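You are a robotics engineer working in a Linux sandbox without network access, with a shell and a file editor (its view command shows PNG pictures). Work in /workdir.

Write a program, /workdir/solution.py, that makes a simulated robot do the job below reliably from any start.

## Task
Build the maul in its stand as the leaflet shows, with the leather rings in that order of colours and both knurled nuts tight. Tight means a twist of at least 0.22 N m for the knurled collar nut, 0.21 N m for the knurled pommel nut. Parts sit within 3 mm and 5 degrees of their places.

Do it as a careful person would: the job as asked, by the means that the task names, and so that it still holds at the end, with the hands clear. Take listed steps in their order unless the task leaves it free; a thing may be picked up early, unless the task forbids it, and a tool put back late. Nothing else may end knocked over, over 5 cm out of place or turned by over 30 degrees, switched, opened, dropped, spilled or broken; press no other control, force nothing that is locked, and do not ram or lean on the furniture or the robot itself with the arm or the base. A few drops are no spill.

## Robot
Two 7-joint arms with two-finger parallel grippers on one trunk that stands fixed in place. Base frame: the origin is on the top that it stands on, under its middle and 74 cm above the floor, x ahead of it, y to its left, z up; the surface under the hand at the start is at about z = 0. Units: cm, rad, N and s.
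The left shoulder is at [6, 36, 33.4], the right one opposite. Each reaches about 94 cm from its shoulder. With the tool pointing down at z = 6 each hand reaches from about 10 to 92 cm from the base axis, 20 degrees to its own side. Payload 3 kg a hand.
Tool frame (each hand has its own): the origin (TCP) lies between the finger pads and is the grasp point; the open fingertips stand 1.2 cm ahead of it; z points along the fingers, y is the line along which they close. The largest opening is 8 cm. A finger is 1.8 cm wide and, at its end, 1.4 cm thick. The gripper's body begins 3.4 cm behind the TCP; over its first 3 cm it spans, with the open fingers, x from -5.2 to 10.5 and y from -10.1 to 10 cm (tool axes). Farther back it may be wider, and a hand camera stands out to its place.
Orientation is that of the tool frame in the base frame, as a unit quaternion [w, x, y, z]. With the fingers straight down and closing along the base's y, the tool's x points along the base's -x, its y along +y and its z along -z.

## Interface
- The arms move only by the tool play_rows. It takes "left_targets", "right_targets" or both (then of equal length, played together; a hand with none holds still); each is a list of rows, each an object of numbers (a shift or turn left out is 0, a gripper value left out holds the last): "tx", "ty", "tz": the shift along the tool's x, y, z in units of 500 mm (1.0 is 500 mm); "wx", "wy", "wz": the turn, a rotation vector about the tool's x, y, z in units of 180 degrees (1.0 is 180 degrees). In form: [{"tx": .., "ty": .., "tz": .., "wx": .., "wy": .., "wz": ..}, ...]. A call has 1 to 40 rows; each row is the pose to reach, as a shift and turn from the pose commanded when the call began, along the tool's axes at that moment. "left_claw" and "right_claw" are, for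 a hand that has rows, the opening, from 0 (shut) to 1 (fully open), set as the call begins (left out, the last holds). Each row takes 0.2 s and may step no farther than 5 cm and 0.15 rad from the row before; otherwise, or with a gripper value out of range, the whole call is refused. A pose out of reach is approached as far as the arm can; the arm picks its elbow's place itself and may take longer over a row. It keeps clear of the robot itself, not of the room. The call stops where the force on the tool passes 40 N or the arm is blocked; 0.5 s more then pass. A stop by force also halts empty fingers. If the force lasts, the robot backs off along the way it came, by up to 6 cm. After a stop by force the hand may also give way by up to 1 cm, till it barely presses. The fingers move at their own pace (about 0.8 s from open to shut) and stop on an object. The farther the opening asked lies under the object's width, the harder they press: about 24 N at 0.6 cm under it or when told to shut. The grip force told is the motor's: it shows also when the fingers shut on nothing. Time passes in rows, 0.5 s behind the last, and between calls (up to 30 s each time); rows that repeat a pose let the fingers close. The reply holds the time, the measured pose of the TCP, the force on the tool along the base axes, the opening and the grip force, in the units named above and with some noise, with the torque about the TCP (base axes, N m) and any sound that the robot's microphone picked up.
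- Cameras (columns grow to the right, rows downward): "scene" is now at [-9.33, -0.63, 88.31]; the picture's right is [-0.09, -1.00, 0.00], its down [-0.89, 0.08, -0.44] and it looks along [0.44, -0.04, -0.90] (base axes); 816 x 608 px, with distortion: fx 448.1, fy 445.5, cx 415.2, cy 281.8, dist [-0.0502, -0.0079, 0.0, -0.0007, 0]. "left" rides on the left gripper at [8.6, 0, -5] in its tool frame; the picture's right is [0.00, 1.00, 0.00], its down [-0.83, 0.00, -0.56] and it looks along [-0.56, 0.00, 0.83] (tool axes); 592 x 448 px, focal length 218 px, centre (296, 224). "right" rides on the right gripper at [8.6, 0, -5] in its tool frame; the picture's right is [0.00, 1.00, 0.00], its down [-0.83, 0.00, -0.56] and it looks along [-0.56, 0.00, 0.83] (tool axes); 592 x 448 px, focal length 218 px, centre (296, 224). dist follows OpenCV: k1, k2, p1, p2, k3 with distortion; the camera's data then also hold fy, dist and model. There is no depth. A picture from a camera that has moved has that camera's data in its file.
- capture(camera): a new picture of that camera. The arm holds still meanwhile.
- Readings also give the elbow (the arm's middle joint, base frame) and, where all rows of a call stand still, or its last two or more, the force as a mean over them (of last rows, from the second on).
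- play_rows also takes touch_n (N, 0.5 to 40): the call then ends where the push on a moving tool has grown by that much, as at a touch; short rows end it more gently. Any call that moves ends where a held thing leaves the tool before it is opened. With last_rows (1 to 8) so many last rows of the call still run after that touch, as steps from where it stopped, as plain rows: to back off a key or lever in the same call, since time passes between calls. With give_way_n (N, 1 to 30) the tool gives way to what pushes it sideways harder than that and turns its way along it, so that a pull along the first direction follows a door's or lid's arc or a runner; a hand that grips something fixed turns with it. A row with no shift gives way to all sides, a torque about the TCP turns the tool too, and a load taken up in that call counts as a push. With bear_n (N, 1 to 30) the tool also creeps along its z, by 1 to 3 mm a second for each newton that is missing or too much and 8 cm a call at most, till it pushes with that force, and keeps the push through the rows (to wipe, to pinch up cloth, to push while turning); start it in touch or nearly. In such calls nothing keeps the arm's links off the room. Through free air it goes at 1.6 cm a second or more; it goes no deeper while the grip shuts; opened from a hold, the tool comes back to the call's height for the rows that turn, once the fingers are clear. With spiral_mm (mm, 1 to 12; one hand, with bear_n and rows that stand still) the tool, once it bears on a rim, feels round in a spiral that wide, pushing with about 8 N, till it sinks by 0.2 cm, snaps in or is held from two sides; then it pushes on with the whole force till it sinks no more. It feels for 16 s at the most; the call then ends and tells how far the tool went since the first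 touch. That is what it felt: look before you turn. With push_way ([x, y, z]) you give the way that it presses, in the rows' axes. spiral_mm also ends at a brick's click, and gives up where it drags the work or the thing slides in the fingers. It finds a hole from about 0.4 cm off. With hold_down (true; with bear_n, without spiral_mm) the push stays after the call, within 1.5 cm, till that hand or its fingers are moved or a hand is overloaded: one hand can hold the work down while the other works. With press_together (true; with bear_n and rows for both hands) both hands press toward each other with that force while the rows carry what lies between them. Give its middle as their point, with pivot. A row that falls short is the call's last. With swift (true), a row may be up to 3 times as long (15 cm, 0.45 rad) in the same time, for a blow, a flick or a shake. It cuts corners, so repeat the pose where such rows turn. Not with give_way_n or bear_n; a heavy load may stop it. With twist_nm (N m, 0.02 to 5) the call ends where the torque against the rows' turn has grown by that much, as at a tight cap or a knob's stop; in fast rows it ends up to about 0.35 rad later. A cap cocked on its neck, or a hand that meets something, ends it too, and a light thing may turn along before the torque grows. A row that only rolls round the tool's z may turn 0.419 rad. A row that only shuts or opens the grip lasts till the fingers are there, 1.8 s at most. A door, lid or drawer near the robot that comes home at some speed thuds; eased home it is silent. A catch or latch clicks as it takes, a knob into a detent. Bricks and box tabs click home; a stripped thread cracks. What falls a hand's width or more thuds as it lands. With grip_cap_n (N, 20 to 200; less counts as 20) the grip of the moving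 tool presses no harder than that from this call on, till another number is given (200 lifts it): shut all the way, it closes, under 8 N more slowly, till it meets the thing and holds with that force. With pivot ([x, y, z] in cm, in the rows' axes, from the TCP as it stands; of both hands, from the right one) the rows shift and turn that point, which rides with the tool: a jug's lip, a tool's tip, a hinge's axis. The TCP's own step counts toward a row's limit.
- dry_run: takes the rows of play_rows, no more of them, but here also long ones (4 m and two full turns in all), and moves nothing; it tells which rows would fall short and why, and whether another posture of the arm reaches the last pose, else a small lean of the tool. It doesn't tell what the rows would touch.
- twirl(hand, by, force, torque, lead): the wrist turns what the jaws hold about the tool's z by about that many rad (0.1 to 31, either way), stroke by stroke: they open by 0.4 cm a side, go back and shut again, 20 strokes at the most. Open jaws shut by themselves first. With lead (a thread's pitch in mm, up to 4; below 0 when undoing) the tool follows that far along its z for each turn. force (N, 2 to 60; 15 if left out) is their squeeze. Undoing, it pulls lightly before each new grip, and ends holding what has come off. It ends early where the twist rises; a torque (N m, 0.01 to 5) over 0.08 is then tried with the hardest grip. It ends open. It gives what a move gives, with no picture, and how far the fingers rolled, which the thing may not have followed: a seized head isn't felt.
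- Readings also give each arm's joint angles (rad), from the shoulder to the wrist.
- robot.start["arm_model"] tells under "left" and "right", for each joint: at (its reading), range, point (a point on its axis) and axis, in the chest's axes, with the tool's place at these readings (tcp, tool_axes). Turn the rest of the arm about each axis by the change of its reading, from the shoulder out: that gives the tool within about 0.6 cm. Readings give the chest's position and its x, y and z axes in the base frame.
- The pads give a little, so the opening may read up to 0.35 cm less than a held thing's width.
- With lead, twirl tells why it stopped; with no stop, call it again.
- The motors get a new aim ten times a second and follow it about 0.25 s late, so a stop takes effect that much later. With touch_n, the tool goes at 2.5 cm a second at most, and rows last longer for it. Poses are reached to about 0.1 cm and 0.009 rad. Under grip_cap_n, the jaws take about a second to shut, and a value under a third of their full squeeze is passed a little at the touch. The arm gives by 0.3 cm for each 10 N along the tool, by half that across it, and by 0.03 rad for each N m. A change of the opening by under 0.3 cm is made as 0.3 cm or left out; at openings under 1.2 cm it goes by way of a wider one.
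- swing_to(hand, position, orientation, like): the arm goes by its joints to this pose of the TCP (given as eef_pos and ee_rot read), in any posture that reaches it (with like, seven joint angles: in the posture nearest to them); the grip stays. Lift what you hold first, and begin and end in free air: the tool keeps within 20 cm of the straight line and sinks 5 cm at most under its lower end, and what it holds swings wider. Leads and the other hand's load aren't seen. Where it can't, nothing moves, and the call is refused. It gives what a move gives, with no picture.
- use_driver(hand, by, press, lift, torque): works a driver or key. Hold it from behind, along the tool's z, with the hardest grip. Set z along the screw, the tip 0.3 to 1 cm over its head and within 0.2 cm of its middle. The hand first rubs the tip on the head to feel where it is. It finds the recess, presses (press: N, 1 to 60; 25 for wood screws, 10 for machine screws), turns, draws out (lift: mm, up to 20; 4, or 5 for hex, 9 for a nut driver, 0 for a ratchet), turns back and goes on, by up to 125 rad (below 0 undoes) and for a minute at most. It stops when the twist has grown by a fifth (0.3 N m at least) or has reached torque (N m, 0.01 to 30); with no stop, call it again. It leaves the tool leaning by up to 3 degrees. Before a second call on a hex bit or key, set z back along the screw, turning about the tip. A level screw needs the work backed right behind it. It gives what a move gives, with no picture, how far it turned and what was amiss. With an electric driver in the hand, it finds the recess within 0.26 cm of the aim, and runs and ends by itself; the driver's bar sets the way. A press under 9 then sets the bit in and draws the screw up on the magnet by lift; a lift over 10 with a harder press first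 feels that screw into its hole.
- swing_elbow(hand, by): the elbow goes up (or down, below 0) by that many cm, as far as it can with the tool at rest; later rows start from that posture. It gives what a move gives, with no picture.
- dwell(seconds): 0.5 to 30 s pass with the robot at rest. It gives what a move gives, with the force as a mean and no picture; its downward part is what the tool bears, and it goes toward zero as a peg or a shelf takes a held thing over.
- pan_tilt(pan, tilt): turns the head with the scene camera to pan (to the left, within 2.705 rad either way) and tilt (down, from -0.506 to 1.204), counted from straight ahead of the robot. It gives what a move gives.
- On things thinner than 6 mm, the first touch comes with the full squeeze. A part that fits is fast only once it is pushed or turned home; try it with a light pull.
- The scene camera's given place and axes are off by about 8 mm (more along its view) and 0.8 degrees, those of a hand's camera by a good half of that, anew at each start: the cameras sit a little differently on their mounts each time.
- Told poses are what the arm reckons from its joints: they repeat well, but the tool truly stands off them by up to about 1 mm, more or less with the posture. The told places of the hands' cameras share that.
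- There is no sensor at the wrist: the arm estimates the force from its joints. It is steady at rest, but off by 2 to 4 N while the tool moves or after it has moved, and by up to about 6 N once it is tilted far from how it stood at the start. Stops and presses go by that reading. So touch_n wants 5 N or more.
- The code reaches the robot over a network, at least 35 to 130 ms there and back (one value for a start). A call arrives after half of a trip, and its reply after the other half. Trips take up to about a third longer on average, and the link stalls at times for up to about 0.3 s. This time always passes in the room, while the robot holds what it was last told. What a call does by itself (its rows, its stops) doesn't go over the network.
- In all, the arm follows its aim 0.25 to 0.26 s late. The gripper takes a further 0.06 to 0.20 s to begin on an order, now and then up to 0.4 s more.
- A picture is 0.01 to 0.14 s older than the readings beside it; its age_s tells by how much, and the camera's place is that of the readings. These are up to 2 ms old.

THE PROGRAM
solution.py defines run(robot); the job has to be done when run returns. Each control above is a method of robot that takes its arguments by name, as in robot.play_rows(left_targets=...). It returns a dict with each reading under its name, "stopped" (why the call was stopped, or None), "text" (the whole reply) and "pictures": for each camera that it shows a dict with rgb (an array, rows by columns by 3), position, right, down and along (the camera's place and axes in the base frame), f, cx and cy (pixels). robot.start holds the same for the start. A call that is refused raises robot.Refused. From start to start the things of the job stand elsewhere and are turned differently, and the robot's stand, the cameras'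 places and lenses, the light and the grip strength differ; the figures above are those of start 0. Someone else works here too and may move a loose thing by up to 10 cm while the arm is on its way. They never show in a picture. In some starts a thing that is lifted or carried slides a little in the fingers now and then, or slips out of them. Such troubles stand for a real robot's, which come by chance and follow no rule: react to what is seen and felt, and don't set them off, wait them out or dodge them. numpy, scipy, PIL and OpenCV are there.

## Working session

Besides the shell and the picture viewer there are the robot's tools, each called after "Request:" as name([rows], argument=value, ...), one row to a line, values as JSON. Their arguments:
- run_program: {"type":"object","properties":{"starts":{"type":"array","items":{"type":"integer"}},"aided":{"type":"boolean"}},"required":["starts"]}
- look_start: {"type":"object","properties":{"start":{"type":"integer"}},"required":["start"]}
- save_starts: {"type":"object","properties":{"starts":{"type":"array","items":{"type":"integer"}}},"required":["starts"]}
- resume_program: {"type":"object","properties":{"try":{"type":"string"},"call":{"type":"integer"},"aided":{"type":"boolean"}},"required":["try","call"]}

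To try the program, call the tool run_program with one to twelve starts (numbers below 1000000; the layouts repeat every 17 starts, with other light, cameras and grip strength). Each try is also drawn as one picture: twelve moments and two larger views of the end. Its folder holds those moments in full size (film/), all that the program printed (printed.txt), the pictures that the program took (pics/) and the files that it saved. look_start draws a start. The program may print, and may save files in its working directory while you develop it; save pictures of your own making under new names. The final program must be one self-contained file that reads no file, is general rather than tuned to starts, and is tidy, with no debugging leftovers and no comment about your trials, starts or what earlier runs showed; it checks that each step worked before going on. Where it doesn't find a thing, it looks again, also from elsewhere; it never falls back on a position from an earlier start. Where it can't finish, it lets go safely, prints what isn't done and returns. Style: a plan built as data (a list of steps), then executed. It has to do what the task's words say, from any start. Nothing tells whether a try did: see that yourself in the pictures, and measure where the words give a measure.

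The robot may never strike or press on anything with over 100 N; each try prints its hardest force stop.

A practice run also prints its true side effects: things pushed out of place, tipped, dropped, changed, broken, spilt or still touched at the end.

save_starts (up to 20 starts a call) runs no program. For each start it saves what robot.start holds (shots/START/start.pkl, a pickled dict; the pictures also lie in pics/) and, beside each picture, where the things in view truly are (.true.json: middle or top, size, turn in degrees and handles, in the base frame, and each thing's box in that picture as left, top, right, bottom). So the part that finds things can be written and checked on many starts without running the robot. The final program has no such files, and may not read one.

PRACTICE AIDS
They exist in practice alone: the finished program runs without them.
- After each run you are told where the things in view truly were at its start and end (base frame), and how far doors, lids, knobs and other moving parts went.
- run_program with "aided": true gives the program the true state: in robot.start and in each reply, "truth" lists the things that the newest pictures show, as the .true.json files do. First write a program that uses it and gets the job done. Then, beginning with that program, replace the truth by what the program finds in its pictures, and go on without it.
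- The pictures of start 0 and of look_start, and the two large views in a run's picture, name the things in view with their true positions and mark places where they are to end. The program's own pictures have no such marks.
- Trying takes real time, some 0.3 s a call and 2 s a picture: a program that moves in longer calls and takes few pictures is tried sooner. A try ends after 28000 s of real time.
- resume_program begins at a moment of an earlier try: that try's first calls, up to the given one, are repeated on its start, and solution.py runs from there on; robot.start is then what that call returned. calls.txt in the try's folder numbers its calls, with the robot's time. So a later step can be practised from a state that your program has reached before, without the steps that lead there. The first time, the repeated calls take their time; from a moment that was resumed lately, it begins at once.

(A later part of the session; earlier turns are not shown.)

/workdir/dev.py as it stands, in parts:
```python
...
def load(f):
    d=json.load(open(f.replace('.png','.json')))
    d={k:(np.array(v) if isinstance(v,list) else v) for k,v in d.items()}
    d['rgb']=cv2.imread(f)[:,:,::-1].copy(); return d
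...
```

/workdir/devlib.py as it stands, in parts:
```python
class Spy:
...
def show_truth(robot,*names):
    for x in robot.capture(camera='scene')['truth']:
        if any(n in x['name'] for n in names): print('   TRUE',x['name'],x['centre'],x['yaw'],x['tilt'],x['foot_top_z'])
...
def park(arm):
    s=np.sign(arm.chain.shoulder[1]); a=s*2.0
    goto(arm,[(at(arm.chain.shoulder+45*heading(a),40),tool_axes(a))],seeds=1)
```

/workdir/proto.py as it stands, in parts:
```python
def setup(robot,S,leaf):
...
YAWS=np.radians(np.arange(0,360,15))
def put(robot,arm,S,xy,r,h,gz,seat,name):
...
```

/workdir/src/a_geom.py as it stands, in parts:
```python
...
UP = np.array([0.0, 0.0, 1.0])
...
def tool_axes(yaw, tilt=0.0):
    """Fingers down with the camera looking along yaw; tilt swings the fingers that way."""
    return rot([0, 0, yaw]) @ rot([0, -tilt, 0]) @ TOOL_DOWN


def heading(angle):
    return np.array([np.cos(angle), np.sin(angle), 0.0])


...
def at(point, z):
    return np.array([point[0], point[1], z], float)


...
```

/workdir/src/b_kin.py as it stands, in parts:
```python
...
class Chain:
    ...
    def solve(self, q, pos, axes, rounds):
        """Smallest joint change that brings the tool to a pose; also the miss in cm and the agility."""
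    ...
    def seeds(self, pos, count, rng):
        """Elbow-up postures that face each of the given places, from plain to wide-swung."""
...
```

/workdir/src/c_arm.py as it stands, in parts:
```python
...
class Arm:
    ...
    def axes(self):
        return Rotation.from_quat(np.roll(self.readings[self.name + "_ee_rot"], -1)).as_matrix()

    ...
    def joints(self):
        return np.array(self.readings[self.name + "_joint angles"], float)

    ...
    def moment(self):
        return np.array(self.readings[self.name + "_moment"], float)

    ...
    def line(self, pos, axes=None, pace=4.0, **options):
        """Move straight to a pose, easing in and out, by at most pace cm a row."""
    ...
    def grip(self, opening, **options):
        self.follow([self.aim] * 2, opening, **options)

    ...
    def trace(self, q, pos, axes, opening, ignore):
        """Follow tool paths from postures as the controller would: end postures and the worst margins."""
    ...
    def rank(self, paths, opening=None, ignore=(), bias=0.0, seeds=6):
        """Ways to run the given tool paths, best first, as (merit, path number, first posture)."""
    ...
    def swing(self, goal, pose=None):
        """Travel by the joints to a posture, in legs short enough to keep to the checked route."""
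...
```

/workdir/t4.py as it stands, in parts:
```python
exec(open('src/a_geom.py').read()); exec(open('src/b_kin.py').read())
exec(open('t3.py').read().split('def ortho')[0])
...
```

```bash
cd /workdir && cat runs/012_start1/calls.txt | cut -c1-150; cat runs/012_start1/printed.txt | cut -c1-220 | tail -50; cat shots/1/pics/000_scene.true.json | python3 -c "
import json,sys
d=json.load(sys.stdin)
for x in (d if isinstance(d,list) else d.get('things',d)): print(x)
" | cut -c1-260
```

```text
1 4.6 s play_rows
2 6.8 s play_rows
3 8.7 s play_rows
4 9.7 s play_rows
5 10.7 s play_rows
6 10.9 s capture
7 12.5 s play_rows
8 12.7 s capture
9 15.3 s play_rows
10 15.4 s capture
11 18.1 s play_rows
12 21.7 s play_rows
13 22.9 s play_rows
14 24.0 s play_rows
15 25.0 s play_rows
16 25.2 s capture
17 25.3 s capture
18 28.2 s play_rows
19 28.4 s capture
20 29.6 s play_rows
21 31.3 s play_rows
22 33.8 s swing_to
23 36.4 s swing_to
24 38.5 s swing_to
25 40.1 s play_rows
26 40.3 s capture
27 44.3 s play_rows
28 46.1 s play_rows
29 48.1 s play_rows
30 49.6 s swing_to
31 50.6 s swing_to
32 50.7 s capture
33 51.8 s play_rows
34 56.2 s play_rows
35 56.4 s capture
36 57.6 s play_rows
37 59.2 s play_rows
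38 59.4 s capture
39 61.9 s swing_to
40 64.4 s swing_to
41 66.7 s swing_to
42 69.7 s swing_to
43 72.7 s swing_to
44 74.7 s swing_to
45 78.0 s swing_to
46 79.5 s play_rows
47 79.6 s capture
48 83.7 s play_rows
49 85.4 s play_rows
50 87.0 s play_rows
51 89.3 s swing_to
52 90.7 s swing_to
53 90.8 s capture
54 91.9 s play_rows
55 92.9 s play_rows
56 93.9 s play_rows
57 95.0 s play_rows
58 96.0 s play_rows
59 97.0 s play_rows
60 104.5 s play_rows
61 104.6 s capture
62 105.8 s play_rows
63 107.5 s play_rows
64 107.6 s capture
65 110.2 s swing_to
66 113.3 s swing_to
67 115.7 s swing_to
#8 44.3 play_ l [42.89, 25.68, 1.34] F [-0.1, 1.0, 2.3] M [-0.08, 0.03, 0.14] w 6.17 0.0 
#9 46.1 play_ l [42.9, 25.69, 1.34] F [0.3, 1.0, 2.2] M [-0.09, 0.03, 0.15] w 4.72 23.3 
#10 48.1 play_ l [42.84, 25.63, 15.0] F [-0.7, 1.0, 1.2] M [-0.07, -0.1, -0.15] w 4.72 22.3 
#11 49.6 swing l [40.72, 11.46, 26.1] F [-1.2, 0.2, 0.0] M [0.1, -0.06, -0.08] w 4.72 23.0 ('dq', np.float64(0.03))
#12 50.6 swing l [35.98, 4.49, 25.33] F [-0.8, 0.2, -0.1] M [0.0, -0.08, 0.08] w 4.72 22.3 ('dq', np.float64(0.05))
#14 51.8 play_ l [35.99, 4.53, 23.56] F [-0.9, -0.3, 1.3] M [0.01, -0.04, 0.16] w 4.72 23.1 
#15 56.2 play_ l [36.0, 4.48, 18.99] F [0.1, 1.1, 0.9] M [-0.16, -0.07, 0.0] w 4.72 22.8 
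#17 57.6 play_ l [36.0, 4.48, 19.0] F [0.0, 1.2, 1.9] M [-0.17, -0.07, 0.0] w 6.2 0.0 heard: thud 
#18 59.2 play_ l [36.0, 4.49, 27.01] F [-0.2, 0.7, 0.5] M [0.05, -0.05, -0.11] w 6.2 0.0 
   TRUE maul core [36.0, 4.5, 11.4] -30.0 0 [1.2, 21.6]
   TRUE wide brass washer [36.0, 4.5, 2.6] -7.0 0 [2.2, 3.0]
#20 61.9 swing l [50.16, 41.61, 31.25] F [-0.4, -0.6, 1.7] M [0.1, -0.05, 0.03] w 6.2 0.1 ('dq', np.float64(0.0))
#21 64.4 swing l [27.86, 75.32, 35.57] F [-1.5, 0.9, 0.9] M [-0.14, -0.14, 0.01] w 6.2 0.0 ('dq', np.float64(0.01))
#22 66.7 swing l [-12.74, 76.86, 40.01] F [0.5, 0.4, 0.7] M [-0.14, 0.18, -0.12] w 6.2 0.1 ('dq', np.float64(0.05))
#23 69.7 swing r [23.85, -82.26, 37.57] F [-1.5, -1.4, 0.2] M [0.11, -0.25, 0.04] w 7.99 0.0 ('dq', np.float64(0.04))
#24 72.7 swing r [55.8, -57.15, 34.28] F [0.4, -1.0, 1.1] M [-0.03, -0.04, 0.01] w 7.99 0.1 ('dq', np.float64(0.04))
#25 74.7 swing r [59.6, -13.34, 30.27] F [-2.0, -2.6, -0.1] M [0.29, -0.33, 0.02] w 7.99 0.0 ('dq', np.float64(0.02))
#26 78.0 swing r [14.17, 20.77, 15.0] F [-0.4, -0.2, 2.1] M [-0.03, -0.1, 0.08] w 7.99 0.0 ('dq', np.float64(0.01))
#27 79.5 play_ r [14.14, 20.84, 9.19] F [-0.6, -2.6, 1.5] M [0.22, -0.25, 0.16] w 6.6 0.1 
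#29 83.7 play_ r [14.14, 20.79, 5.24] F [0.6, -3.5, 1.5] M [0.34, 0.03, 0.17] w 6.6 0.0 
#30 85.4 play_ r [14.14, 20.8, 5.24] F [0.8, -3.3, 1.4] M [0.37, 0.06, 0.15] w 5.18 23.2 
#31 87.0 play_ r [14.14, 20.75, 15.06] F [-0.2, -1.5, 0.8] M [0.05, -0.11, -0.19] w 5.18 22.4 
#32 89.3 swing r [27.52, 12.01, 29.09] F [-1.0, -1.8, -0.1] M [0.19, -0.2, 0.02] w 5.18 22.7 ('dq', np.float64(0.16))
#33 90.7 swing r [36.0, 4.5, 29.23] F [-1.3, -2.2, -0.9] M [0.13, -0.22, -0.02] w 5.18 23.6 ('dq', np.float64(0.0))
#35 91.9 play_ r [35.96, 4.55, 27.36] F [-0.4, -2.6, -0.1] M [0.19, -0.08, 0.06] w 5.18 22.7 
#36 92.9 play_ r [35.96, 4.54, 27.37] F [-0.3, -2.6, -0.1] M [0.19, -0.07, 0.05] w 5.18 23.1 
#37 93.9 play_ r [35.96, 4.55, 27.37] F [-0.4, -2.6, -0.1] M [0.19, -0.07, 0.05] w 5.18 22.5 
#38 95.0 play_ r [36.08, 4.44, 27.38] F [0.0, -1.9, 0.7] M [0.07, 0.0, 0.04] w 5.18 23.3 
#39 96.0 play_ r [35.98, 4.53, 27.33] F [0.3, -1.6, 0.7] M [0.05, -0.02, 0.05] w 5.18 22.8 
#40 97.0 play_ r [35.98, 4.44, 27.4] F [0.9, -1.6, 1.1] M [0.03, 0.07, 0.03] w 5.18 23.1 
#41 104.5 play_ r [35.98, 4.49, 18.96] F [-0.8, -3.3, 0.9] M [0.31, -0.14, 0.22] w 5.18 22.9 
#43 105.8 play_ r [35.98, 4.49, 18.97] F [-0.8, -3.2, 2.2] M [0.31, -0.13, 0.21] w 6.57 0.2 heard: thud 
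#44 107.5 play_ r [35.96, 4.52, 26.97] F [-0.4, -0.5, 1.1] M [0.01, -0.12, -0.19] w 6.57 0.0 
   TRUE maul core [36.0, 4.5, 11.4] -30.0 0 [1.2, 21.6]
   TRUE nylon head [35.9, 4.4, 6.0] 128.0 0 [3.0, 9.0]
#46 110.2 swing r [55.0, -38.14, 31.37] F [-1.6, -2.2, 1.6] M [0.13, -0.1, 0.06] w 6.57 0.0 ('dq', np.float64(0.01))
#47 113.3 swing r [30.77, -76.33, 35.79] F [-0.2, -1.7, -1.1] M [0.15, -0.12, 0.02] w 6.57 0.0 ('dq', np.float64(0.04))
#48 115.7 swing r [-12.73, -76.83, 39.99] F [0.9, -2.1, 1.3] M [0.27, -0.11, 0.08] w 6.57 0.1 ('dq', np.float64(0.07))
Traceback (most recent call last):
  File "solution.py", line 479, in run
    put(robot,L,S,(29.4,24.6),1.65,1.6,1.35,9,'collar')
    ~~~^^^^^^^^^^^^^^^^^^^^^^^^^^^^^^^^^^^^^^^^^^^^^^^^
  File "solution.py", line 462, in put
    m,i,q=arm.rank(P,op)[0]; arm.swing(q,P[i][0])
          ~~~~~~~~~~~~~~^^^
IndexError: list index out of range
{'name': 'maul core', 'centre': [59.9, 31.3, 10.2], 'size': [3.4, 3.9, 20.4], 'yaw': -16.0, 'tilt': 0, 'foot_top_z': [0.0, 20.4], 'box': [255, 150, 290, 214]}
{'name': 'wide brass washer', 'centre': [42.9, 25.7, 0.4], 'size': [4.8, 4.8, 0.8], 'yaw': 9.0, 'tilt': 0, 'foot_top_z': [0.0, 0.8], 'box': [288, 255, 309, 274]}
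{'name': 'nylon head', 'centre': [14.1, 20.8, 3.0], 'size': [5.2, 5.2, 6.0], 'yaw': 160.0, 'tilt': 0, 'foot_top_z': [0.0, 6.0], 'box': [290, 363, 322, 397]}
{'name': 'black leather ring', 'centre': [26.9, 2.3, 0.5], 'size': [3.2, 3.2, 1.0], 'yaw': 98.0, 'tilt': 0, 'foot_top_z': [0.0, 1.0], 'box': [391, 316, 406, 331]}
{'name': 'cream leather ring', 'centre': [27.4, 31.3, 0.5], 'size': [3.2, 3.2, 1.0], 'yaw': -12.0, 'tilt': 0, 'foot_top_z': [0.0, 1.0], 'box': [258, 318, 275, 333]}
{'name': 'brown leather ring', 'centre': [31.0, -24.6, 0.5], 'size': [3.2, 3.2, 1.0], 'yaw': 38.0, 'tilt': 0, 'foot_top_z': [0.0, 1.0], 'box': [510, 296, 526, 309]}
{'name': 'brown leather ring', 'centre': [26.9, -13.1, 0.5], 'size': [3.2, 3.2, 1.0], 'yaw': 7.0, 'tilt': 0, 'foot_top_z': [0.0, 1.0], 'box': [461, 313, 477, 329]}
{'name': 'red leather ring', 'centre': [9.8, -21.8, 0.5], 'size': [3.2, 3.2, 1.0], 'yaw': 72.0, 'tilt': 0, 'foot_top_z': [0.0, 1.0], 'box': [511, 389, 528, 405]}
{'name': 'brown leather ring', 'centre': [44.0, 0.7, 0.5], 'size': [3.2, 3.2, 1.0], 'yaw': -72.0, 'tilt': 0, 'foot_top_z': [0.0, 1.0], 'box': [397, 250, 410, 263]}
{'name': 'brown leather ring', 'centre': [36.7, -7.0, 0.5], 'size': [3.2, 3.2, 1.0], 'yaw': 100.0, 'tilt': 0, 'foot_top_z': [0.0, 1.0], 'box': [431, 276, 446, 290]}
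{'name': 'cream leather ring', 'centre': [16.4, 7.3, 0.5], 'size': [3.2, 3.2, 1.0], 'yaw': 80.0, 'tilt': 0, 'foot_top_z': [0.0, 1.0], 'box': [368, 363, 383, 379]}
{'name': 'black leather ring', 'centre': [41.2, -23.3, 0.5], 'size': [3.2, 3.2, 1.0], 'yaw': 101.0, 'tilt': 0, 'foot_top_z': [0.0, 1.0], 'box': [499, 257, 513, 270]}
{'name': 'butt plate', 'centre': [28.1, 15.9, 0.4], 'size': [3.4, 3.4, 0.8], 'yaw': 44.0, 'tilt': 0, 'foot_top_z': [0.0, 0.8], 'box': [329, 313, 345, 328]}
{'name': 'knurled collar nut', 'centre': [29.4, 24.6, 0.8], 'size': [3.8, 3.8, 1.6], 'yaw': 118.0, 'tilt': 0, 'foot_top_z': [0.0, 1.6], 'box': [289, 307, 307, 325]}
{'name': 'knurled pommel nut', 'centre': [34.8, 16.3, 1.1], 'size': [2.8, 2.8, 2.2], 'yaw': -174.0, 'tilt': 0, 'foot_top_z': [0.0, 2.2], 'box': [329, 286, 343, 300]}
{'name': 'maul leaflet', 'centre': [61.0, -0.6, 13.3], 'size': [42.0, 19.3, 26.5], 'yaw': -92.0, 'tilt': 0, 'foot_top_z': [0.0, 26.5], 'box': [305, 102, 503, 233]}
```

```bash
cd /workdir && cat dev.py tmpview.py t1.py t3.py m.py
```

```text
import json,cv2,numpy as np,glob
def load(f):
    d=json.load(open(f.replace('.png','.json')))
    d={k:(np.array(v) if isinstance(v,list) else v) for k,v in d.items()}
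    d['rgb']=cv2.imread(f)[:,:,::-1].copy(); return d
def crop(f,x0,y0,x1,y1,s,gain=1.0,flip=True):
    i=cv2.imread(f)
    if flip:i=i[::-1,::-1]
    return np.clip(cv2.resize(i[y0:y1,x0:x1],None,fx=s,fy=s,interpolation=cv2.INTER_CUBIC)*gain,0,255).astype(np.uint8)
def tile(ims,cols):
    h=max(i.shape[0] for i in ims); w=max(i.shape[1] for i in ims)
    M=np.zeros(((len(ims)+cols-1)//cols*h,cols*w,3),np.uint8)
    for k,i in enumerate(ims): M[k//cols*h:k//cols*h+i.shape[0],k%cols*w:k%cols*w+i.shape[1]]=i
    return M
exec(open('src/a_geom.py').read())
from dev import *
class View:
    def __init__(s,pic,mount=np.zeros(6)):
        s.rgb=pic['rgb'].astype(np.float32); s.pic=pic
        s.R0=np.stack([pic['right'],pic['down'],pic['along']],1); s.p0=np.array(pic['position'])
        u,_,v=np.linalg.svd(s.R0); s.R0=u@v
        s.set(mount)
    def set(s,m):
        s.R=s.R0@rot(m[3:]); s.p=s.p0+s.R0@m[:3]
    def project(s,P):
        c=(P-s.p)@s.R
        return c[...,:2]/np.maximum(c[...,2:],1e-3)*s.pic['f']+[s.pic['cx']-.5,s.pic['cy']-.5]
    def sample(s,uv):
        uv=uv.astype(np.float32)
        return cv2.remap(s.rgb,uv[...,0],uv[...,1],cv2.INTER_CUBIC,borderMode=cv2.BORDER_REPLICATE)
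    def edges(s,P,N,reach=4):
        uv=s.project(P); t=unit(s.project(P+0.01*np.cross(UP,N))-uv); n=np.stack([t[:,1],-t[:,0]],1)
        n*=np.sign(((s.project(P+.01*N)-uv)*n).sum(1))[:,None]
        o=np.arange(-reach-1,reach+1.01,.25)
        I=sum(s.sample(uv[:,None]+o[None,:,None]*n[:,None]+k*t[:,None]) for k in(-1,0,1))/3
        g=np.linalg.norm(I[:,8:]-I[:,:-8],axis=2); k=g.argmax(1); 
        w=np.maximum(g-0.7*g.max(1,keepdims=True),0)*(abs(np.arange(g.shape[1])-k[:,None])<7)
        off=(w*o[4:-4]).sum(1)/w.sum(1)
        return uv+off[:,None]*n,n
exec(open('tmpview.py').read())
p='runs/004_start1/pics/'
V=[View(load(p+f'{k:03d}_left.png')) for k in (32,34,36,39,29,16,14)]
objs=[([42.9,25.7,.8],2.4),([26.9,2.3,1],1.6),([27.4,31.3,1],1.6),([44,.7,1],1.6),([36.7,-7,1],1.6),([28.1,15.9,.8],1.7),([29.4,24.6,1.6],1.87),([26.9,-13.1,1],1.6)]
m=np.zeros(6); X=np.array([o[0][:2]+[o[1]] for o in objs])
for it,reach in enumerate((10,8,6,4,3,2,2)):
    obs=[]
    for v in V:
        v.set(m)
        for j,(c,r) in enumerate(objs):
            P,N=circle(at(X[j],c[2]),X[j,2]); uv=v.project(P)
            if uv.min()<3 or uv[:,0].max()>589 or uv[:,1].max()>290: continue
            obs.append((v,j,*v.edges(P,N,reach)))
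    def f(x):
        o=[]
        for v in V:v.set(x[:6])
        Y=x[6:].reshape(-1,3) if it>3 else X
        for v,j,e,n in obs:
            o.append(((v.project(circle(at(Y[j],objs[j][0][2]),Y[j,2])[0])-e)*n).sum(1))
        o.append(((Y[:,:2]-[q[0][:2] for q in objs])*10).ravel())
        return np.concatenate(o)
    r=least_squares(f,np.r_[m,X.ravel()] if it>3 else m,loss='cauchy',f_scale=reach/4); m=r.x[:6]
    if it>3:X=r.x[6:].reshape(-1,3)
    print(m.round(4),np.median(abs(r.fun)),len(obs))
print(X.round(3))
np.save('m1.npy',m)
for v in V:v.set(m)
ims=[]
for z in (1.0,1.8):
  for v in V[:4]:
    g=np.stack(np.meshgrid(-np.arange(-7,7,.03)+4,-np.arange(-5,5,.03)+36)[::-1]+(np.full((334,467),z),),-1)
    ims.append(np.clip(v.sample(v.project(g))[:,:,::-1]*1.8,0,255).astype(np.uint8))
cv2.imwrite('v/a.png',tile(ims,4))
def fit(views,model,x,reaches=(6,4,3,2,2)):
    x=np.array(x,float)
    for reach in reaches:
        E=[v.edges(*model(x),reach) for v in views]
        r=least_squares(lambda x:np.concatenate([((v.project(model(x)[0])-e)*n).sum(1) for v,(e,n) in zip(views,E)]),x,loss='cauchy',f_scale=reach/4); x=r.x
    return x.round(3),np.median(abs(r.fun)).round(2)
S=V[1:4]
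print('inner',fit(S,lambda x:hexagon(x[:3],x[3],x[4]),[36,3.8,2,3.5,np.pi/2-.03]))
print('outer',fit(S,lambda x:hexagon(x[:3],x[3],x[4]),[36,3.8,2,5.3,np.pi/2-.03]))
for a,b in((1,1),(-1,1),(1,-1),(-1,-1)):
    print('bolt',fit(V[2:4],lambda x:circle(x[:3],x[3]),[36+a*2.2,3.8+b*4.6,1.6,.55],(10,8,6,4,3,3)))
print('collar',fit([V[0],V[1],V[3]],lambda x:circle(x[:3],x[3]),[29.4,24.6,1.6,1.65]))
print('collar hole',fit([V[0],V[1],V[3]],lambda x:circle(x[:3],x[3]),[29.4,24.6,1.6,.6]))
print('ring hole',fit([V[2],V[5],V[3]],lambda x:circle(x[:3],x[3]),[36.7,-7,1,.45],(3,2,2)))
print('ring',fit([V[2],V[5],V[3]],lambda x:circle(x[:3],x[3]),[44,.7,1,1.6],(3,2,2)))
print('butt hole',fit([V[0],V[1],V[3]],lambda x:circle(x[:3],x[3]),[28.1,15.9,.8,.45],(3,2,2)))
print('washer hole',fit([V[4],V[1],V[3]],lambda x:circle(x[:3],x[3]),[42.9,25.7,.8,.65],(3,2,2)))
print('pommel',fit([V[0],V[1],V[2],V[3]],lambda x:circle(x[:3],x[3]),[34.8,16.3,1.8,1.4],(3,2,2)))
C=[View(load(p+f'{k:03d}_left.png'),m) for k in (22,25,27)]
print('foot',fit(C,lambda x:hexagon(x[:3],x[3],x[4]),[59.9,31.3,1,3.4,np.radians(-16)],(3,2,2)))
ims=[]
for v in C:
    g=np.stack([np.full((1100,200),59.9),*np.meshgrid(31.3-np.arange(-2,2,.02),21-np.arange(0,22,.02))],-1)
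    i=np.clip(v.sample(v.project(g))[:,:,::-1]*1.5,0,255).astype(np.uint8).copy()
    for z in range(21): cv2.putText(i,f'- {z}',(0,int((21-z)*50)+4),0,.4,(0,0,255),1)
    ims.append(i)
cv2.imwrite('v/b.png',tile(ims,3))
print('----')
for z in (2.2,2.5):
  print('inner',fit(S,lambda x:hexagon(x[:3],x[3],x[4]),[36,4.22,z,3.55,np.pi/2],(4,3,2,2)))
  print('outer',fit(S,lambda x:hexagon(x[:3],x[3],x[4]),[36,4.22,z,5.3,np.pi/2],(4,3,2,2)))
for a,b in((1,1),(-1,1),(1,-1),(-1,-1)):
    print('bolt',fit(V[2:4],lambda x:circle(x[:3],x[3]),[36+a*2.2,4.22+b*4.5,1.8,.55],(4,3,3)))
ims=[]
for z in (1.4,2.3):
  for v in V[1:4]:
    g=np.stack(np.meshgrid(-np.arange(-6.5,6.5,.02)+4.22,-np.arange(-4,4,.02)+36)[::-1]+(np.full((400,650),z),),-1)
    i=np.clip(v.sample(v.project(g))[:,:,::-1]*1.8,0,255).astype(np.uint8).copy()
    for k in range(-6,7):
        for l in range(-4,5): cv2.circle(i,(325+k*50,200+l*50),1,(0,0,255),-1)
    ims.append(i)
cv2.imwrite('v/a.png',tile(ims,3))
exec(open('src/a_geom.py').read())
from dev import *
def proj(p,P):
    c=(P-p['position'])@np.stack([p['right'],p['down'],p['along']],1); x=c[...,:2]/c[...,2:]
    k1,k2,p1,p2,k3=p['dist']; r=(x**2).sum(-1,keepdims=True); x=x*(1+k1*r+k2*r*r)
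    return x*[p['f'],p['fy']]+[p['cx'],p['cy']]
def ortho(p,x0,x1,y0,y1,z,s):
    X,Y=np.meshgrid(np.arange(x1,x0,-s),np.arange(y1,y0,-s),indexing='ij'); G=np.stack([X,Y,X*0+z],-1)
    uv=proj(p,G).astype(np.float32); return cv2.remap(p['rgb'],uv[...,0],uv[...,1],cv2.INTER_LINEAR),G
ims=[]
for i in range(17):
    p=load(f'shots/{i}/pics/000_scene.png'); T=json.load(open(f'shots/{i}/pics/000_scene.true.json'))['things']
    o,G=ortho(p,5,48,-30,70,1.5,.25); f=o.astype(float)+3
    g=np.log(f[...,1]/f[...,0])+np.log(f[...,1]/f[...,2]); g=cv2.blur(np.minimum(g,np.log(f[...,1]/f[...,0])),(24,16)); k=np.unravel_index(g.argmax(),g.shape)
    m=(np.log(f[...,1]/f[...,0])>g.max()*.6)&(np.linalg.norm(G-G[k],axis=2)<9); c=G[m].mean(0)
    L=[t for t in T if t['name']=='maul leaflet']
    rel=np.array([t['centre'][:2] for t in T if any(n in t['name'] for n in('ring','nut','head','core','washer','butt'))])-c[:2]
    print(i,c[:2].round(1),(np.array(L[0]['centre'])-c)[:2].round(1) if L else None,rel.min(0).round(0),rel.max(0).round(0), [(t['name'],np.round(t['centre']-c,0)) for n in ('scene','right') for t in json.load(open(f'shots/{i}/pics/000_{n}.true.json'))['things'] if 'leaflet' in t['name'] and 'maul' not in t['name']])
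    if i in(0,1,2,3,4,7,8,9,12,14,15,16): ims.append(ortho(p,c[0]-40,c[0]+45,c[1]-80,c[1]+50,0,.25)[0][:340,:520,::-1])
cv2.imwrite('v/a.png',tile(ims,3))
import sys,cv2,numpy as np
# montage: out cols scale files...
out=sys.argv[1]; cols=int(sys.argv[2]); sc=float(sys.argv[3]); fs=sys.argv[4:]
ims=[cv2.imread(f) for f in fs]
ims=[cv2.resize(i,None,fx=sc,fy=sc,interpolation=cv2.INTER_AREA if sc<1 else cv2.INTER_CUBIC) for i in ims]
h=max(i.shape[0] for i in ims); w=max(i.shape[1] for i in ims)
rows=(len(ims)+cols-1)//cols
M=np.zeros((rows*h,cols*w,3),np.uint8)
for k,i in enumerate(ims):
    M[k//cols*h:k//cols*h+i.shape[0],k%cols*w:k%cols*w+i.shape[1]]=i
    cv2.putText(M,fs[k][-28:],(k%cols*w+3,k//cols*h+14),0,0.45,(0,255,255),1)
cv2.imwrite(out,M)
```

```bash
cd /workdir && cat > t6.py <<'E'
import pickle,time
for f in ('src/a_geom.py','src/b_kin.py','src/c_arm.py','devlib.py','proto.py'): exec(open(f).read())
class Rb: pass
rb=Rb(); rb.start=pickle.load(open('shots/1/start.pkl','rb'))
S=np.array([36,4.5]); room,L,R=setup(rb,S,(61,-.6))
for a in (L,R):
    s=np.sign(a.chain.shoulder[1]); an=s*2.0
    o=a.rank([[(at(a.chain.shoulder+45*heading(an),40),tool_axes(an))]],seeds=1); a.readings[a.name+'_joint angles']=o[0][2]
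print(L.chain.low,L.chain.high)
xy=(29.4,24.6)
for a in (L,R):
  for tilt in (0,-.26,.26):
    P=[[(at(xy,z),tool_axes(y,tilt)) for z in (15,10,1.35)] for y in YAWS]
    pos = np.array([[p for p, _ in path] for path in P]); axes = np.array([[x for _, x in path] for path in P])
    number = np.repeat(np.arange(len(P)), 6); q=a.chain.seeds(pos[:,-1],6,a.rng)
    q,miss,_=a.chain.solve(q,pos[number,-1],axes[number,-1],30); ok=miss<.05
    q,room_,slack,ag=a.trace(q[ok],pos[number[ok],::-1],axes[number[ok],::-1],4.7,())
    print(a.name,tilt,ok.sum(),room_.max(),slack.max(),ag.max(),len(a.rank(P,4.7)))
    if a is L: print(q[slack.argmax()].round(2))
E
python3 t6.py
```

```text
[-2.86234 -1.72788 -2.86234  0.10472 -2.86234 -0.57596 -3.64774] [2.86234 1.72788 2.86234 3.03687 2.86234 3.12414 2.07694]
left 0 29 5.250005382016559 -0.005003968858326435 0.22574606729471436 0
[-1.03  0.29  1.66  2.65  2.6  -0.58  0.57]
left -0.26 68 5.048344061129248 0.17846499731910015 0.2199457929660387 1
[-0.31 -0.25  0.64  2.81 -2.68 -0.3  -0.36]
left 0.26 60 3.0095617321088026 0.18051504984656103 0.430689553180065 1
[ 2.49 -0.04 -1.62  2.77  2.37 -0.4  -1.3 ]
right 0 142 5.250000407999982 0.9359673468597012 1.897961375964281 109
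right -0.26 142 5.04834017980008 0.95757593845441 1.8708915588663375 122
right 0.26 136 3.00955835886226 0.9551183974257303 1.8416476002475373 106
```

```bash
cd /workdir && cat > mk.sh <<'E'
#!/bin/sh
cat src/a_geom.py src/b_kin.py src/c_arm.py devlib.py proto.py "$1" > solution.py
E
chmod +x mk.sh && cat > r1.py <<'E'
def run(robot):
    robot=Spy(robot); S=np.array([36.,4.5]); room,L,R=setup(robot,S,(61,-.6))
    put(robot,R,S,(29.4,24.6),1.65,1.6,1.35,9,'collar')
    robot.capture(camera='right')
E
./mk.sh r1.py; python3 -c "
import pickle;d=pickle.load(open('shots/1/start.pkl','rb'));print(d.keys())"
```

```text
dict_keys(['stopped', 'text', 'clock', 'left_eef_pos', 'left_ee_rot', 'left_force', 'left_moment', 'left_width', 'left_grip_force', 'left_joint angles', 'left_elbow', 'right_eef_pos', 'right_ee_rot', 'right_force', 'right_moment', 'right_width', 'right_grip_force', 'right_joint angles', 'right_elbow', 'chest position', 'chest axes', 'head pan, tilt', 'pictures', 'arm_model'])
```

Request:
resume_program(try="runs/012_start1", call=67, aided=true)

```text
start 1: the program ran to its end; ended at 150 s after 20 calls; force stops 0; side effects: none; picture: runs/013_start1/film.png
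truly, at the start (base frame, cm): maul core middle [59.9, 31.3, 10.2], turned -16.0 degrees; wide brass washer middle [42.9, 25.7, 0.4], turned 9.0 degrees; nylon head middle [14.1, 20.8, 3.0], turned 160.0 degrees; black leather ring middle [26.9, 2.3, 0.5], turned 98.0 degrees; cream leather ring middle [27.4, 31.3, 0.5], turned -12.0 degrees; brown leather ring middle [31.0, -24.6, 0.5], turned 38.0 degrees; brown leather ring middle [26.9, -13.1, 0.5], turned 7.0 degrees; red leather ring middle [9.8, -21.8, 0.5], turned 72.0 degrees; brown leather ring middle [44.0, 0.7, 0.5], turned -72.0 degrees; brown leather ring middle [36.7, -7.0, 0.5], turned 100.0 degrees; cream leather ring middle [16.4, 7.3, 0.5], turned 80.0 degrees; black leather ring middle [41.2, -23.3, 0.5], turned 101.0 degrees; butt plate middle [28.1, 15.9, 0.4], turned 44.0 degrees; knurled collar nut middle [29.4, 24.6, 0.8], turned 118.0 degrees; knurled pommel nut middle [34.8, 16.3, 1.1], turned -174.0 degrees; maul leaflet middle [61.0, -0.6, 13.3], turned -92.0 degrees
truly, at the end (base frame, cm): maul core middle [36.0, 4.5, 11.4], turned -30.0 degrees; wide brass washer middle [36.0, 4.5, 2.6], turned -7.0 degrees; nylon head middle [36.0, 4.5, 6.0], turned 128.0 degrees; black leather ring middle [26.9, 2.3, 0.5], turned 98.0 degrees; cream leather ring middle [27.4, 31.3, 0.5], turned -12.0 degrees; brown leather ring middle [31.0, -24.6, 0.5], turned 38.0 degrees; brown leather ring middle [26.9, -13.1, 0.5], turned 7.0 degrees; red leather ring middle [9.8, -21.8, 0.5], turned 72.0 degrees; brown leather ring middle [44.0, 0.7, 0.5], turned -72.0 degrees; brown leather ring middle [36.7, -7.0, 0.5], turned 100.0 degrees; cream leather ring middle [16.4, 7.3, 0.5], turned 80.0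 degrees; black leather ring middle [41.2, -23.3, 0.5], turned 101.0 degrees; butt plate middle [28.1, 15.9, 0.4], turned 44.0 degrees; knurled collar nut middle [36.0, 4.5, 10.8], turned 73.0 degrees; knurled pommel nut middle [34.8, 16.3, 1.1], turned -174.0 degrees; maul leaflet middle [61.0, -0.6, 13.3], turned -92.0 degrees
#1 118.8 swing r [23.49, -81.99, 37.83] F [1.0, -1.0, 1.0] M [0.12, 0.05, 0.03] w 6.57 0.2 ('dq', np.float64(0.02))
#2 121.6 swing r [54.95, -57.38, 35.14] F [0.1, -2.9, 1.8] M [0.23, -0.12, 0.04] w 6.57 0.1 ('dq', np.float64(0.06))
#3 123.8 swing r [59.14, -14.56, 31.71] F [-0.5, -1.7, -0.4] M [0.18, -0.27, 0.0] w 6.57 0.0 ('dq', np.float64(0.1))
#4 126.7 swing r [29.38, 24.55, 15.03] F [0.6, -2.3, 1.9] M [0.26, -0.11, 0.04] w 6.57 0.0 ('dq', np.float64(0.03))
#5 128.4 play_ r [29.39, 24.61, 5.41] F [-0.8, -2.0, 2.3] M [0.17, -0.2, 0.15] w 4.69 0.1 
#7 132.6 play_ r [29.43, 24.58, 1.41] F [1.7, -1.8, 0.8] M [0.14, -0.06, 0.17] w 4.69 0.2 
#8 134.0 play_ r [29.43, 24.58, 1.41] F [1.9, -1.6, 0.8] M [0.15, -0.05, 0.17] w 3.76 23.3 
#9 136.8 play_ r [29.39, 24.6, 15.01] F [-0.3, -2.8, -0.5] M [0.25, -0.25, -0.02] w 3.76 22.4 
#10 138.6 swing r [36.51, 10.58, 26.32] F [0.4, -1.0, -0.8] M [0.02, 0.07, 0.06] w 3.76 23.3 ('dq', np.float64(0.01))
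#11 139.8 swing r [36.04, 4.47, 25.3] F [0.4, 0.2, 0.1] M [-0.07, -0.03, 0.06] w 3.76 22.5 ('dq', np.float64(0.03))
#13 141.0 play_ r [35.96, 4.49, 23.49] F [0.4, -3.0, 0.0] M [0.35, -0.08, 0.07] w 3.76 22.9 
#14 142.0 play_ r [35.98, 4.5, 23.52] F [0.4, -2.9, -0.1] M [0.34, -0.08, 0.07] w 3.76 23.2 
#15 146.4 play_ r [36.05, 4.53, 19.0] F [-0.3, -0.5, 0.5] M [-0.07, -0.07, 0.1] w 3.76 22.7 
#17 147.8 play_ r [36.06, 4.54, 19.01] F [-0.2, -0.8, 1.6] M [-0.03, -0.06, 0.09] w 4.75 0.0 
#18 149.4 play_ r [35.97, 4.47, 26.98] F [1.6, -1.8, 1.2] M [0.22, 0.02, -0.13] w 4.75 0.1 
   TRUE maul core [36.0, 4.5, 11.4] -30.0 0 [1.2, 21.6]
   TRUE knurled collar nut [36.0, 4.5, 10.8] 73.0 0 [10.0, 11.7]
```

```bash
cd /workdir && cat > t7.py <<'E'
import pickle,time
for f in ('src/a_geom.py','src/b_kin.py','src/c_arm.py','devlib.py','proto.py'): exec(open(f).read())
class Rb: pass
rb=Rb(); rb.start=pickle.load(open('shots/1/start.pkl','rb'))
for S,leaf in (((36,4.5),(59,0)),((25,4),(48,0)),((25,11.5),(48,10)),((35,41),(58,40))):
  S=np.array(S); room,L,R=setup(rb,S,leaf); room.posts['head']=(*S,2.6,9)
  for a in (L,R):
    s=np.sign(a.chain.shoulder[1]); an=s*2.0
    o=a.rank([[(at(a.chain.shoulder+45*heading(an),40),tool_axes(an))]],seeds=1); a.readings[a.name+'_joint angles']=o[0][2]
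  for a in (L,R):
   for tilt in (55,60,65,-85,-90):
    out=[]
    for span in (1.2,1.6,2.1,2.6,3.2):
      P=[[(at(S,10.6),tool_axes(y-d,np.radians(tilt))) for d in np.linspace(0,span,int(span/.2)+1)] for y in YAWS]
      o=a.rank(P,5.2,seeds=10)
      out.append((round(o[0][0],1),int(np.degrees(YAWS[o[0][1]]))) if o else None)
    print(S,a.name,tilt,out)
E
time python3 t7.py | sed 's/np.float64//g'
```

```text
[36.   4.5] left 55 [((2.3), 180), ((2.1), 195), ((2.0), 195), ((1.9), 210), ((1.6), 255)]
[36.   4.5] left 60 [((2.6), 150), ((2.1), 150), ((1.9), 135), ((1.9), 150), None]
[36.   4.5] left 65 [((2.4), 135), ((2.1), 135), ((2.1), 135), ((2.0), 135), None]
[36.   4.5] left -85 [((3.0), 300), ((3.0), 300), None, None, None]
[36.   4.5] left -90 [((2.9), 285), None, None, None, None]
[36.   4.5] right 55 [((2.4), 225), ((2.4), 225), ((2.4), 225), ((2.4), 225), ((2.0), 255)]
[36.   4.5] right 60 [((2.4), 150), ((1.5), 300), None, None, None]
[36.   4.5] right 65 [((1.8), 285), ((1.1), 315), None, None, None]
[36.   4.5] right -85 [((2.4), 150), ((2.3), 165), None, None, None]
[36.   4.5] right -90 [((1.9), 150), ((1.4), 165), None, None, None]
[25  4] left 55 [((2.3), 150), ((2.2), 180), ((2.0), 210), ((1.8), 225), ((1.2), 210)]
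[25  4] left 60 [((2.7), 135), ((2.5), 150), ((1.7), 150), None, None]
[25  4] left 65 [((2.8), 135), ((2.6), 135), None, None, None]
[25  4] left -85 [((3.0), 300), None, None, None, None]
[25  4] left -90 [None, None, None, None, None]
[25  4] right 55 [((2.4), 239), ((2.5), 239), ((2.4), 239), ((2.4), 255), ((2.0), 270)]
[25  4] right 60 [((2.4), 285), ((2.1), 300), ((1.3), 330), None, None]
[25  4] right 65 [((2.1), 300), ((1.8), 315), None, None, None]
[25  4] right -85 [None, None, None, None, None]
[25  4] right -90 [None, None, None, None, None]
[25.  11.5] left 55 [((2.3), 150), ((2.2), 180), ((2.0), 210), ((1.8), 210), ((1.5), 210)]
[25.  11.5] left 60 [((2.7), 135), ((2.7), 150), ((1.9), 150), None, None]
[25.  11.5] left 65 [((2.8), 135), ((2.7), 135), None, None, None]
[25.  11.5] left -85 [None, None, None, None, None]
[25.  11.5] left -90 [None, None, None, None, None]
[25.  11.5] right 55 [((2.4), 239), ((2.4), 239), ((2.4), 239), ((2.4), 239), ((2.0), 270)]
[25.  11.5] right 60 [None, None, None, None, None]
[25.  11.5] right 65 [None, None, None, None, None]
[25.  11.5] right -85 [None, None, None, None, None]
[25.  11.5] right -90 [None, None, None, None, None]
[35 41] left 55 [((2.3), 210), ((2.2), 239), ((2.1), 255), ((1.8), 270), ((1.4), 285)]
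[35 41] left 60 [((2.0), 285), ((1.2), 300), None, None, None]
[35 41] left 65 [((1.9), 285), None, None, None, None]
[35 41] left -85 [((1.9), 135), None, None, None, None]
[35 41] left -90 [((2.1), 135), None, None, None, None]
[35 41] right 55 [((1.0), 135), None, None, None, None]
[35 41] right 60 [((0.9), 135), None, None, None, None]
[35 41] right 65 [None, None, None, None, None]
[35 41] right -85 [None, None, None, None, None]
[35 41] right -90 [None, None, None, None, None]
real	0m39.776s
user	0m34.685s
sys	0m4.259s
```

```bash
cd /workdir && cat > r2.py <<'E'
def run(robot):
    robot=Spy(robot); S=np.array([36.,4.5]); room,L,R=setup(robot,S,(61,-.6)); room.posts['head']=(*S,2.6,9)
    park(R); arm=L; t=np.radians(55); span=2.4; z=11.3
    P=[[(at(S,z)-d*heading(y)+UP*d*.3,tool_axes(y,t)) for d in (9,6,3)]+[(at(S,z),tool_axes(y-d,t)) for d in np.linspace(0,span,13)] for y in YAWS]
    m,i,q=arm.rank(P,5.2,seeds=10)[0]; y=YAWS[i]; print(m,y)
    arm.swing(q,P[i][0]); arm.grip(5.2); robot.capture(camera='left')
    arm.line(at(S,z),pace=.4,touch_n=8); robot.capture(camera='left'); show_truth(robot,'collar')
    for k in range(3):
        arm.grip(0); show_truth(robot,'collar')
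        arm.line(at(S,z-.05),tool_axes(y-span,t)); show_truth(robot,'collar','core')
        arm.grip(5.0); arm.line(at(S,z),tool_axes(y,t)); show_truth(robot,'collar')
E
./mk.sh r2.py
```

```text
(no output)
```

Request:
resume_program(try="runs/013_start1", call=87, aided=true)

```text
start 1: the program ran to its end; ended at 224 s after 32 calls; force stops 0; side effects: none; picture: runs/014_start1/film.png
truly, at the start (base frame, cm): maul core middle [59.9, 31.3, 10.2], turned -16.0 degrees; wide brass washer middle [42.9, 25.7, 0.4], turned 9.0 degrees; nylon head middle [14.1, 20.8, 3.0], turned 160.0 degrees; black leather ring middle [26.9, 2.3, 0.5], turned 98.0 degrees; cream leather ring middle [27.4, 31.3, 0.5], turned -12.0 degrees; brown leather ring middle [31.0, -24.6, 0.5], turned 38.0 degrees; brown leather ring middle [26.9, -13.1, 0.5], turned 7.0 degrees; red leather ring middle [9.8, -21.8, 0.5], turned 72.0 degrees; brown leather ring middle [44.0, 0.7, 0.5], turned -72.0 degrees; brown leather ring middle [36.7, -7.0, 0.5], turned 100.0 degrees; cream leather ring middle [16.4, 7.3, 0.5], turned 80.0 degrees; black leather ring middle [41.2, -23.3, 0.5], turned 101.0 degrees; butt plate middle [28.1, 15.9, 0.4], turned 44.0 degrees; knurled collar nut middle [29.4, 24.6, 0.8], turned 118.0 degrees; knurled pommel nut middle [34.8, 16.3, 1.1], turned -174.0 degrees; maul leaflet middle [61.0, -0.6, 13.3], turned -92.0 degrees
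truly, at the end (base frame, cm): maul core middle [36.0, 4.5, 11.4], turned -32.0 degrees; wide brass washer middle [36.0, 4.5, 2.6], turned -10.0 degrees; nylon head middle [36.0, 4.5, 6.0], turned 126.0 degrees; black leather ring middle [26.9, 2.3, 0.5], turned 98.0 degrees; cream leather ring middle [27.4, 31.3, 0.5], turned -12.0 degrees; brown leather ring middle [31.0, -24.6, 0.5], turned 38.0 degrees; brown leather ring middle [26.9, -13.1, 0.5], turned 7.0 degrees; red leather ring middle [9.8, -21.8, 0.5], turned 72.0 degrees; brown leather ring middle [44.0, 0.7, 0.5], turned -72.0 degrees; brown leather ring middle [36.7, -7.0, 0.5], turned 100.0 degrees; cream leather ring middle [16.4, 7.3, 0.5], turned 80.0 degrees; black leather ring middle [41.2, -23.3, 0.5], turned 101.0 degrees; butt plate middle [28.1, 15.9, 0.4], turned 44.0 degrees; knurled collar nut middle [36.0, 4.5, 10.7], turned 27.0 degrees; knurled pommel nut middle [34.8, 16.3, 1.1], turned -174.0 degrees; maul leaflet middle [61.0, -0.6, 13.3], turned -92.0 degrees
444892 4.1887902047863905
#4 159.8 swing l [15.81, 77.36, 42.93] F [-0.5, 0.7, 1.3] M [-0.11, -0.09, 0.01] w 6.2 0.1 ('dq', np.float64(0.01))
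#5 162.1 swing l [46.93, 50.38, 27.17] F [-0.9, 0.1, 0.5] M [0.03, 0.09, 0.2] w 6.2 0.0 ('dq', np.float64(0.0))
#6 165.0 swing l [40.5, 12.32, 14.01] F [-2.3, -1.2, -0.1] M [0.03, 0.12, 0.13] w 6.2 0.1 ('dq', np.float64(0.02))
#7 166.2 play_ l [40.5, 12.32, 14.01] F [-2.1, -1.4, -0.1] M [0.04, 0.13, 0.12] w 5.21 0.1 
#9 174.6 play_ l [36.04, 4.59, 11.31] F [0.4, -0.6, -0.7] M [-0.05, 0.01, 0.06] w 5.21 0.0 
   TRUE knurled collar nut [36.0, 4.5, 10.8] 73.0 0 [10.0, 11.7]
#12 176.4 play_ l [36.02, 4.6, 11.3] F [-0.4, -0.1, -0.5] M [-0.07, -0.04, 0.09] w 3.66 22.8 
   TRUE knurled collar nut [36.0, 4.5, 10.9] 73.0 0 [10.0, 11.7]
#14 183.1 play_ l [36.01, 4.48, 11.24] F [-0.8, -2.1, 4.0] M [-0.13, -0.08, -0.23] w 3.66 22.9 
   TRUE maul core [36.0, 4.5, 11.4] -32.0 0 [1.2, 21.7]
   TRUE knurled collar nut [36.0, 4.5, 10.8] -63.0 0 [10.0, 11.6]
#16 184.5 play_ l [36.01, 4.58, 11.26] F [-0.4, -1.0, 4.4] M [-0.25, -0.06, -0.15] w 4.95 0.2 
#17 191.2 play_ l [36.01, 4.52, 11.32] F [-1.3, -0.8, -1.0] M [-0.18, 0.09, 0.14] w 4.95 0.0 
   TRUE knurled collar nut [36.0, 4.5, 10.8] -63.0 0 [10.0, 11.6]
#19 192.8 play_ l [35.99, 4.53, 11.32] F [-1.7, -0.5, -0.6] M [-0.18, 0.06, 0.15] w 3.76 23.2 
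   TRUE knurled collar nut [36.0, 4.5, 10.8] -63.0 0 [10.0, 11.6]
#21 199.6 play_ l [35.98, 4.53, 11.26] F [-1.1, -2.1, 2.9] M [0.13, -0.16, -0.24] w 3.76 23.2 
   TRUE maul core [36.0, 4.5, 11.4] -32.0 0 [1.2, 21.6]
   TRUE knurled collar nut [36.0, 4.5, 10.7] 160.0 0 [9.9, 11.5]
#23 200.9 play_ l [35.98, 4.53, 11.25] F [-0.7, -2.1, 2.9] M [0.12, -0.12, -0.26] w 5.05 0.1 
#24 207.6 play_ l [36.01, 4.53, 11.3] F [-2.5, -1.4, -1.3] M [-0.03, 0.09, 0.2] w 5.05 0.0 
   TRUE knurled collar nut [36.0, 4.5, 10.7] 160.0 0 [9.9, 11.5]
#26 209.0 play_ l [36.0, 4.54, 11.3] F [-3.2, -0.7, -0.9] M [-0.06, 0.07, 0.22] w 3.7 23.3 
   TRUE knurled collar nut [36.0, 4.5, 10.7] 160.0 0 [9.9, 11.5]
#28 215.8 play_ l [36.01, 4.48, 11.25] F [-1.2, -2.0, 2.7] M [0.04, -0.11, -0.32] w 3.66 23.0 
   TRUE maul core [36.0, 4.5, 11.4] -32.0 0 [1.2, 21.6]
   TRUE knurled collar nut [36.0, 4.5, 10.7] 27.0 0 [9.9, 11.5]
#30 217.2 play_ l [36.01, 4.58, 11.25] F [-0.9, -1.5, 2.7] M [0.02, -0.04, -0.31] w 4.95 0.1 
#31 223.8 play_ l [36.02, 4.5, 11.27] F [-1.6, 0.1, -1.0] M [-0.16, 0.06, 0.21] w 4.95 0.0 
   TRUE knurled collar nut [36.0, 4.5, 10.7] 27.0 0 [9.9, 11.5]
```

```bash
cd /workdir && ls runs/014_start1/pics | head -40; python3 m.py v/a.png 2 1.3 $(ls runs/014_start1/pics/*left.png | tail -2)
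```

```text
113_right.json
113_right.png
123_left.json
123_left.png
126_left.json
126_left.png
127_scene.json
127_scene.png
129_scene.json
129_scene.png
131_scene.json
131_scene.png
134_scene.json
134_scene.png
136_scene.json
136_scene.png
138_scene.json
138_scene.png
141_scene.json
141_scene.png
143_scene.json
143_scene.png
145_scene.json
145_scene.png
148_scene.json
148_scene.png
```

View /workdir/v/a.png

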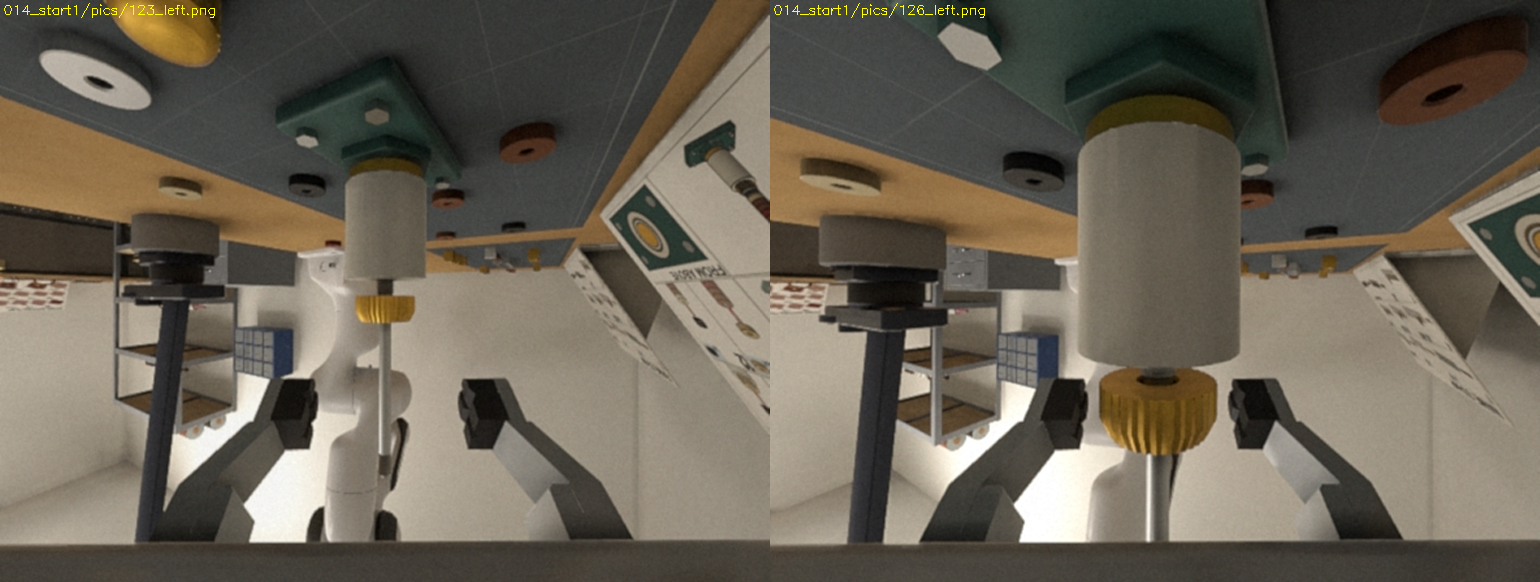

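```bash
cd /workdir && tail -2 runs/014_start1/calls.txt; cat > r2.py <<'E'
def tz(robot,n):
    for x in robot.capture(camera='scene')['truth']:
        if n in x['name']: return x
def run(robot):
    robot=Spy(robot,False); S=np.array([36.,4.5]); room,L,R=setup(robot,S,(61,-.6)); room.posts['head']=(*S,2.6,9)
    arm=L; t=np.radians(55); span=2.4; z=11.2; y=4.18879
    for k in range(14):
        arm.line(at(S,z),tool_axes(y,t)); arm.grip(0); m0=arm.moment[2]
        z-=.057
        arm.line(at(S,z),tool_axes(y-span,t)); print(k,m0,arm.moment[2],arm.force,arm.width)
        arm.grip(5.0); z=max(z,10.8)
        if k%4==1: show_truth(robot,'collar')
    arm.line(at(S,z),tool_axes(y,t)); robot.capture(camera='left')
E
./mk.sh r2.py
```

```text
118 223.8 s play_rows
119 223.9 s capture
```

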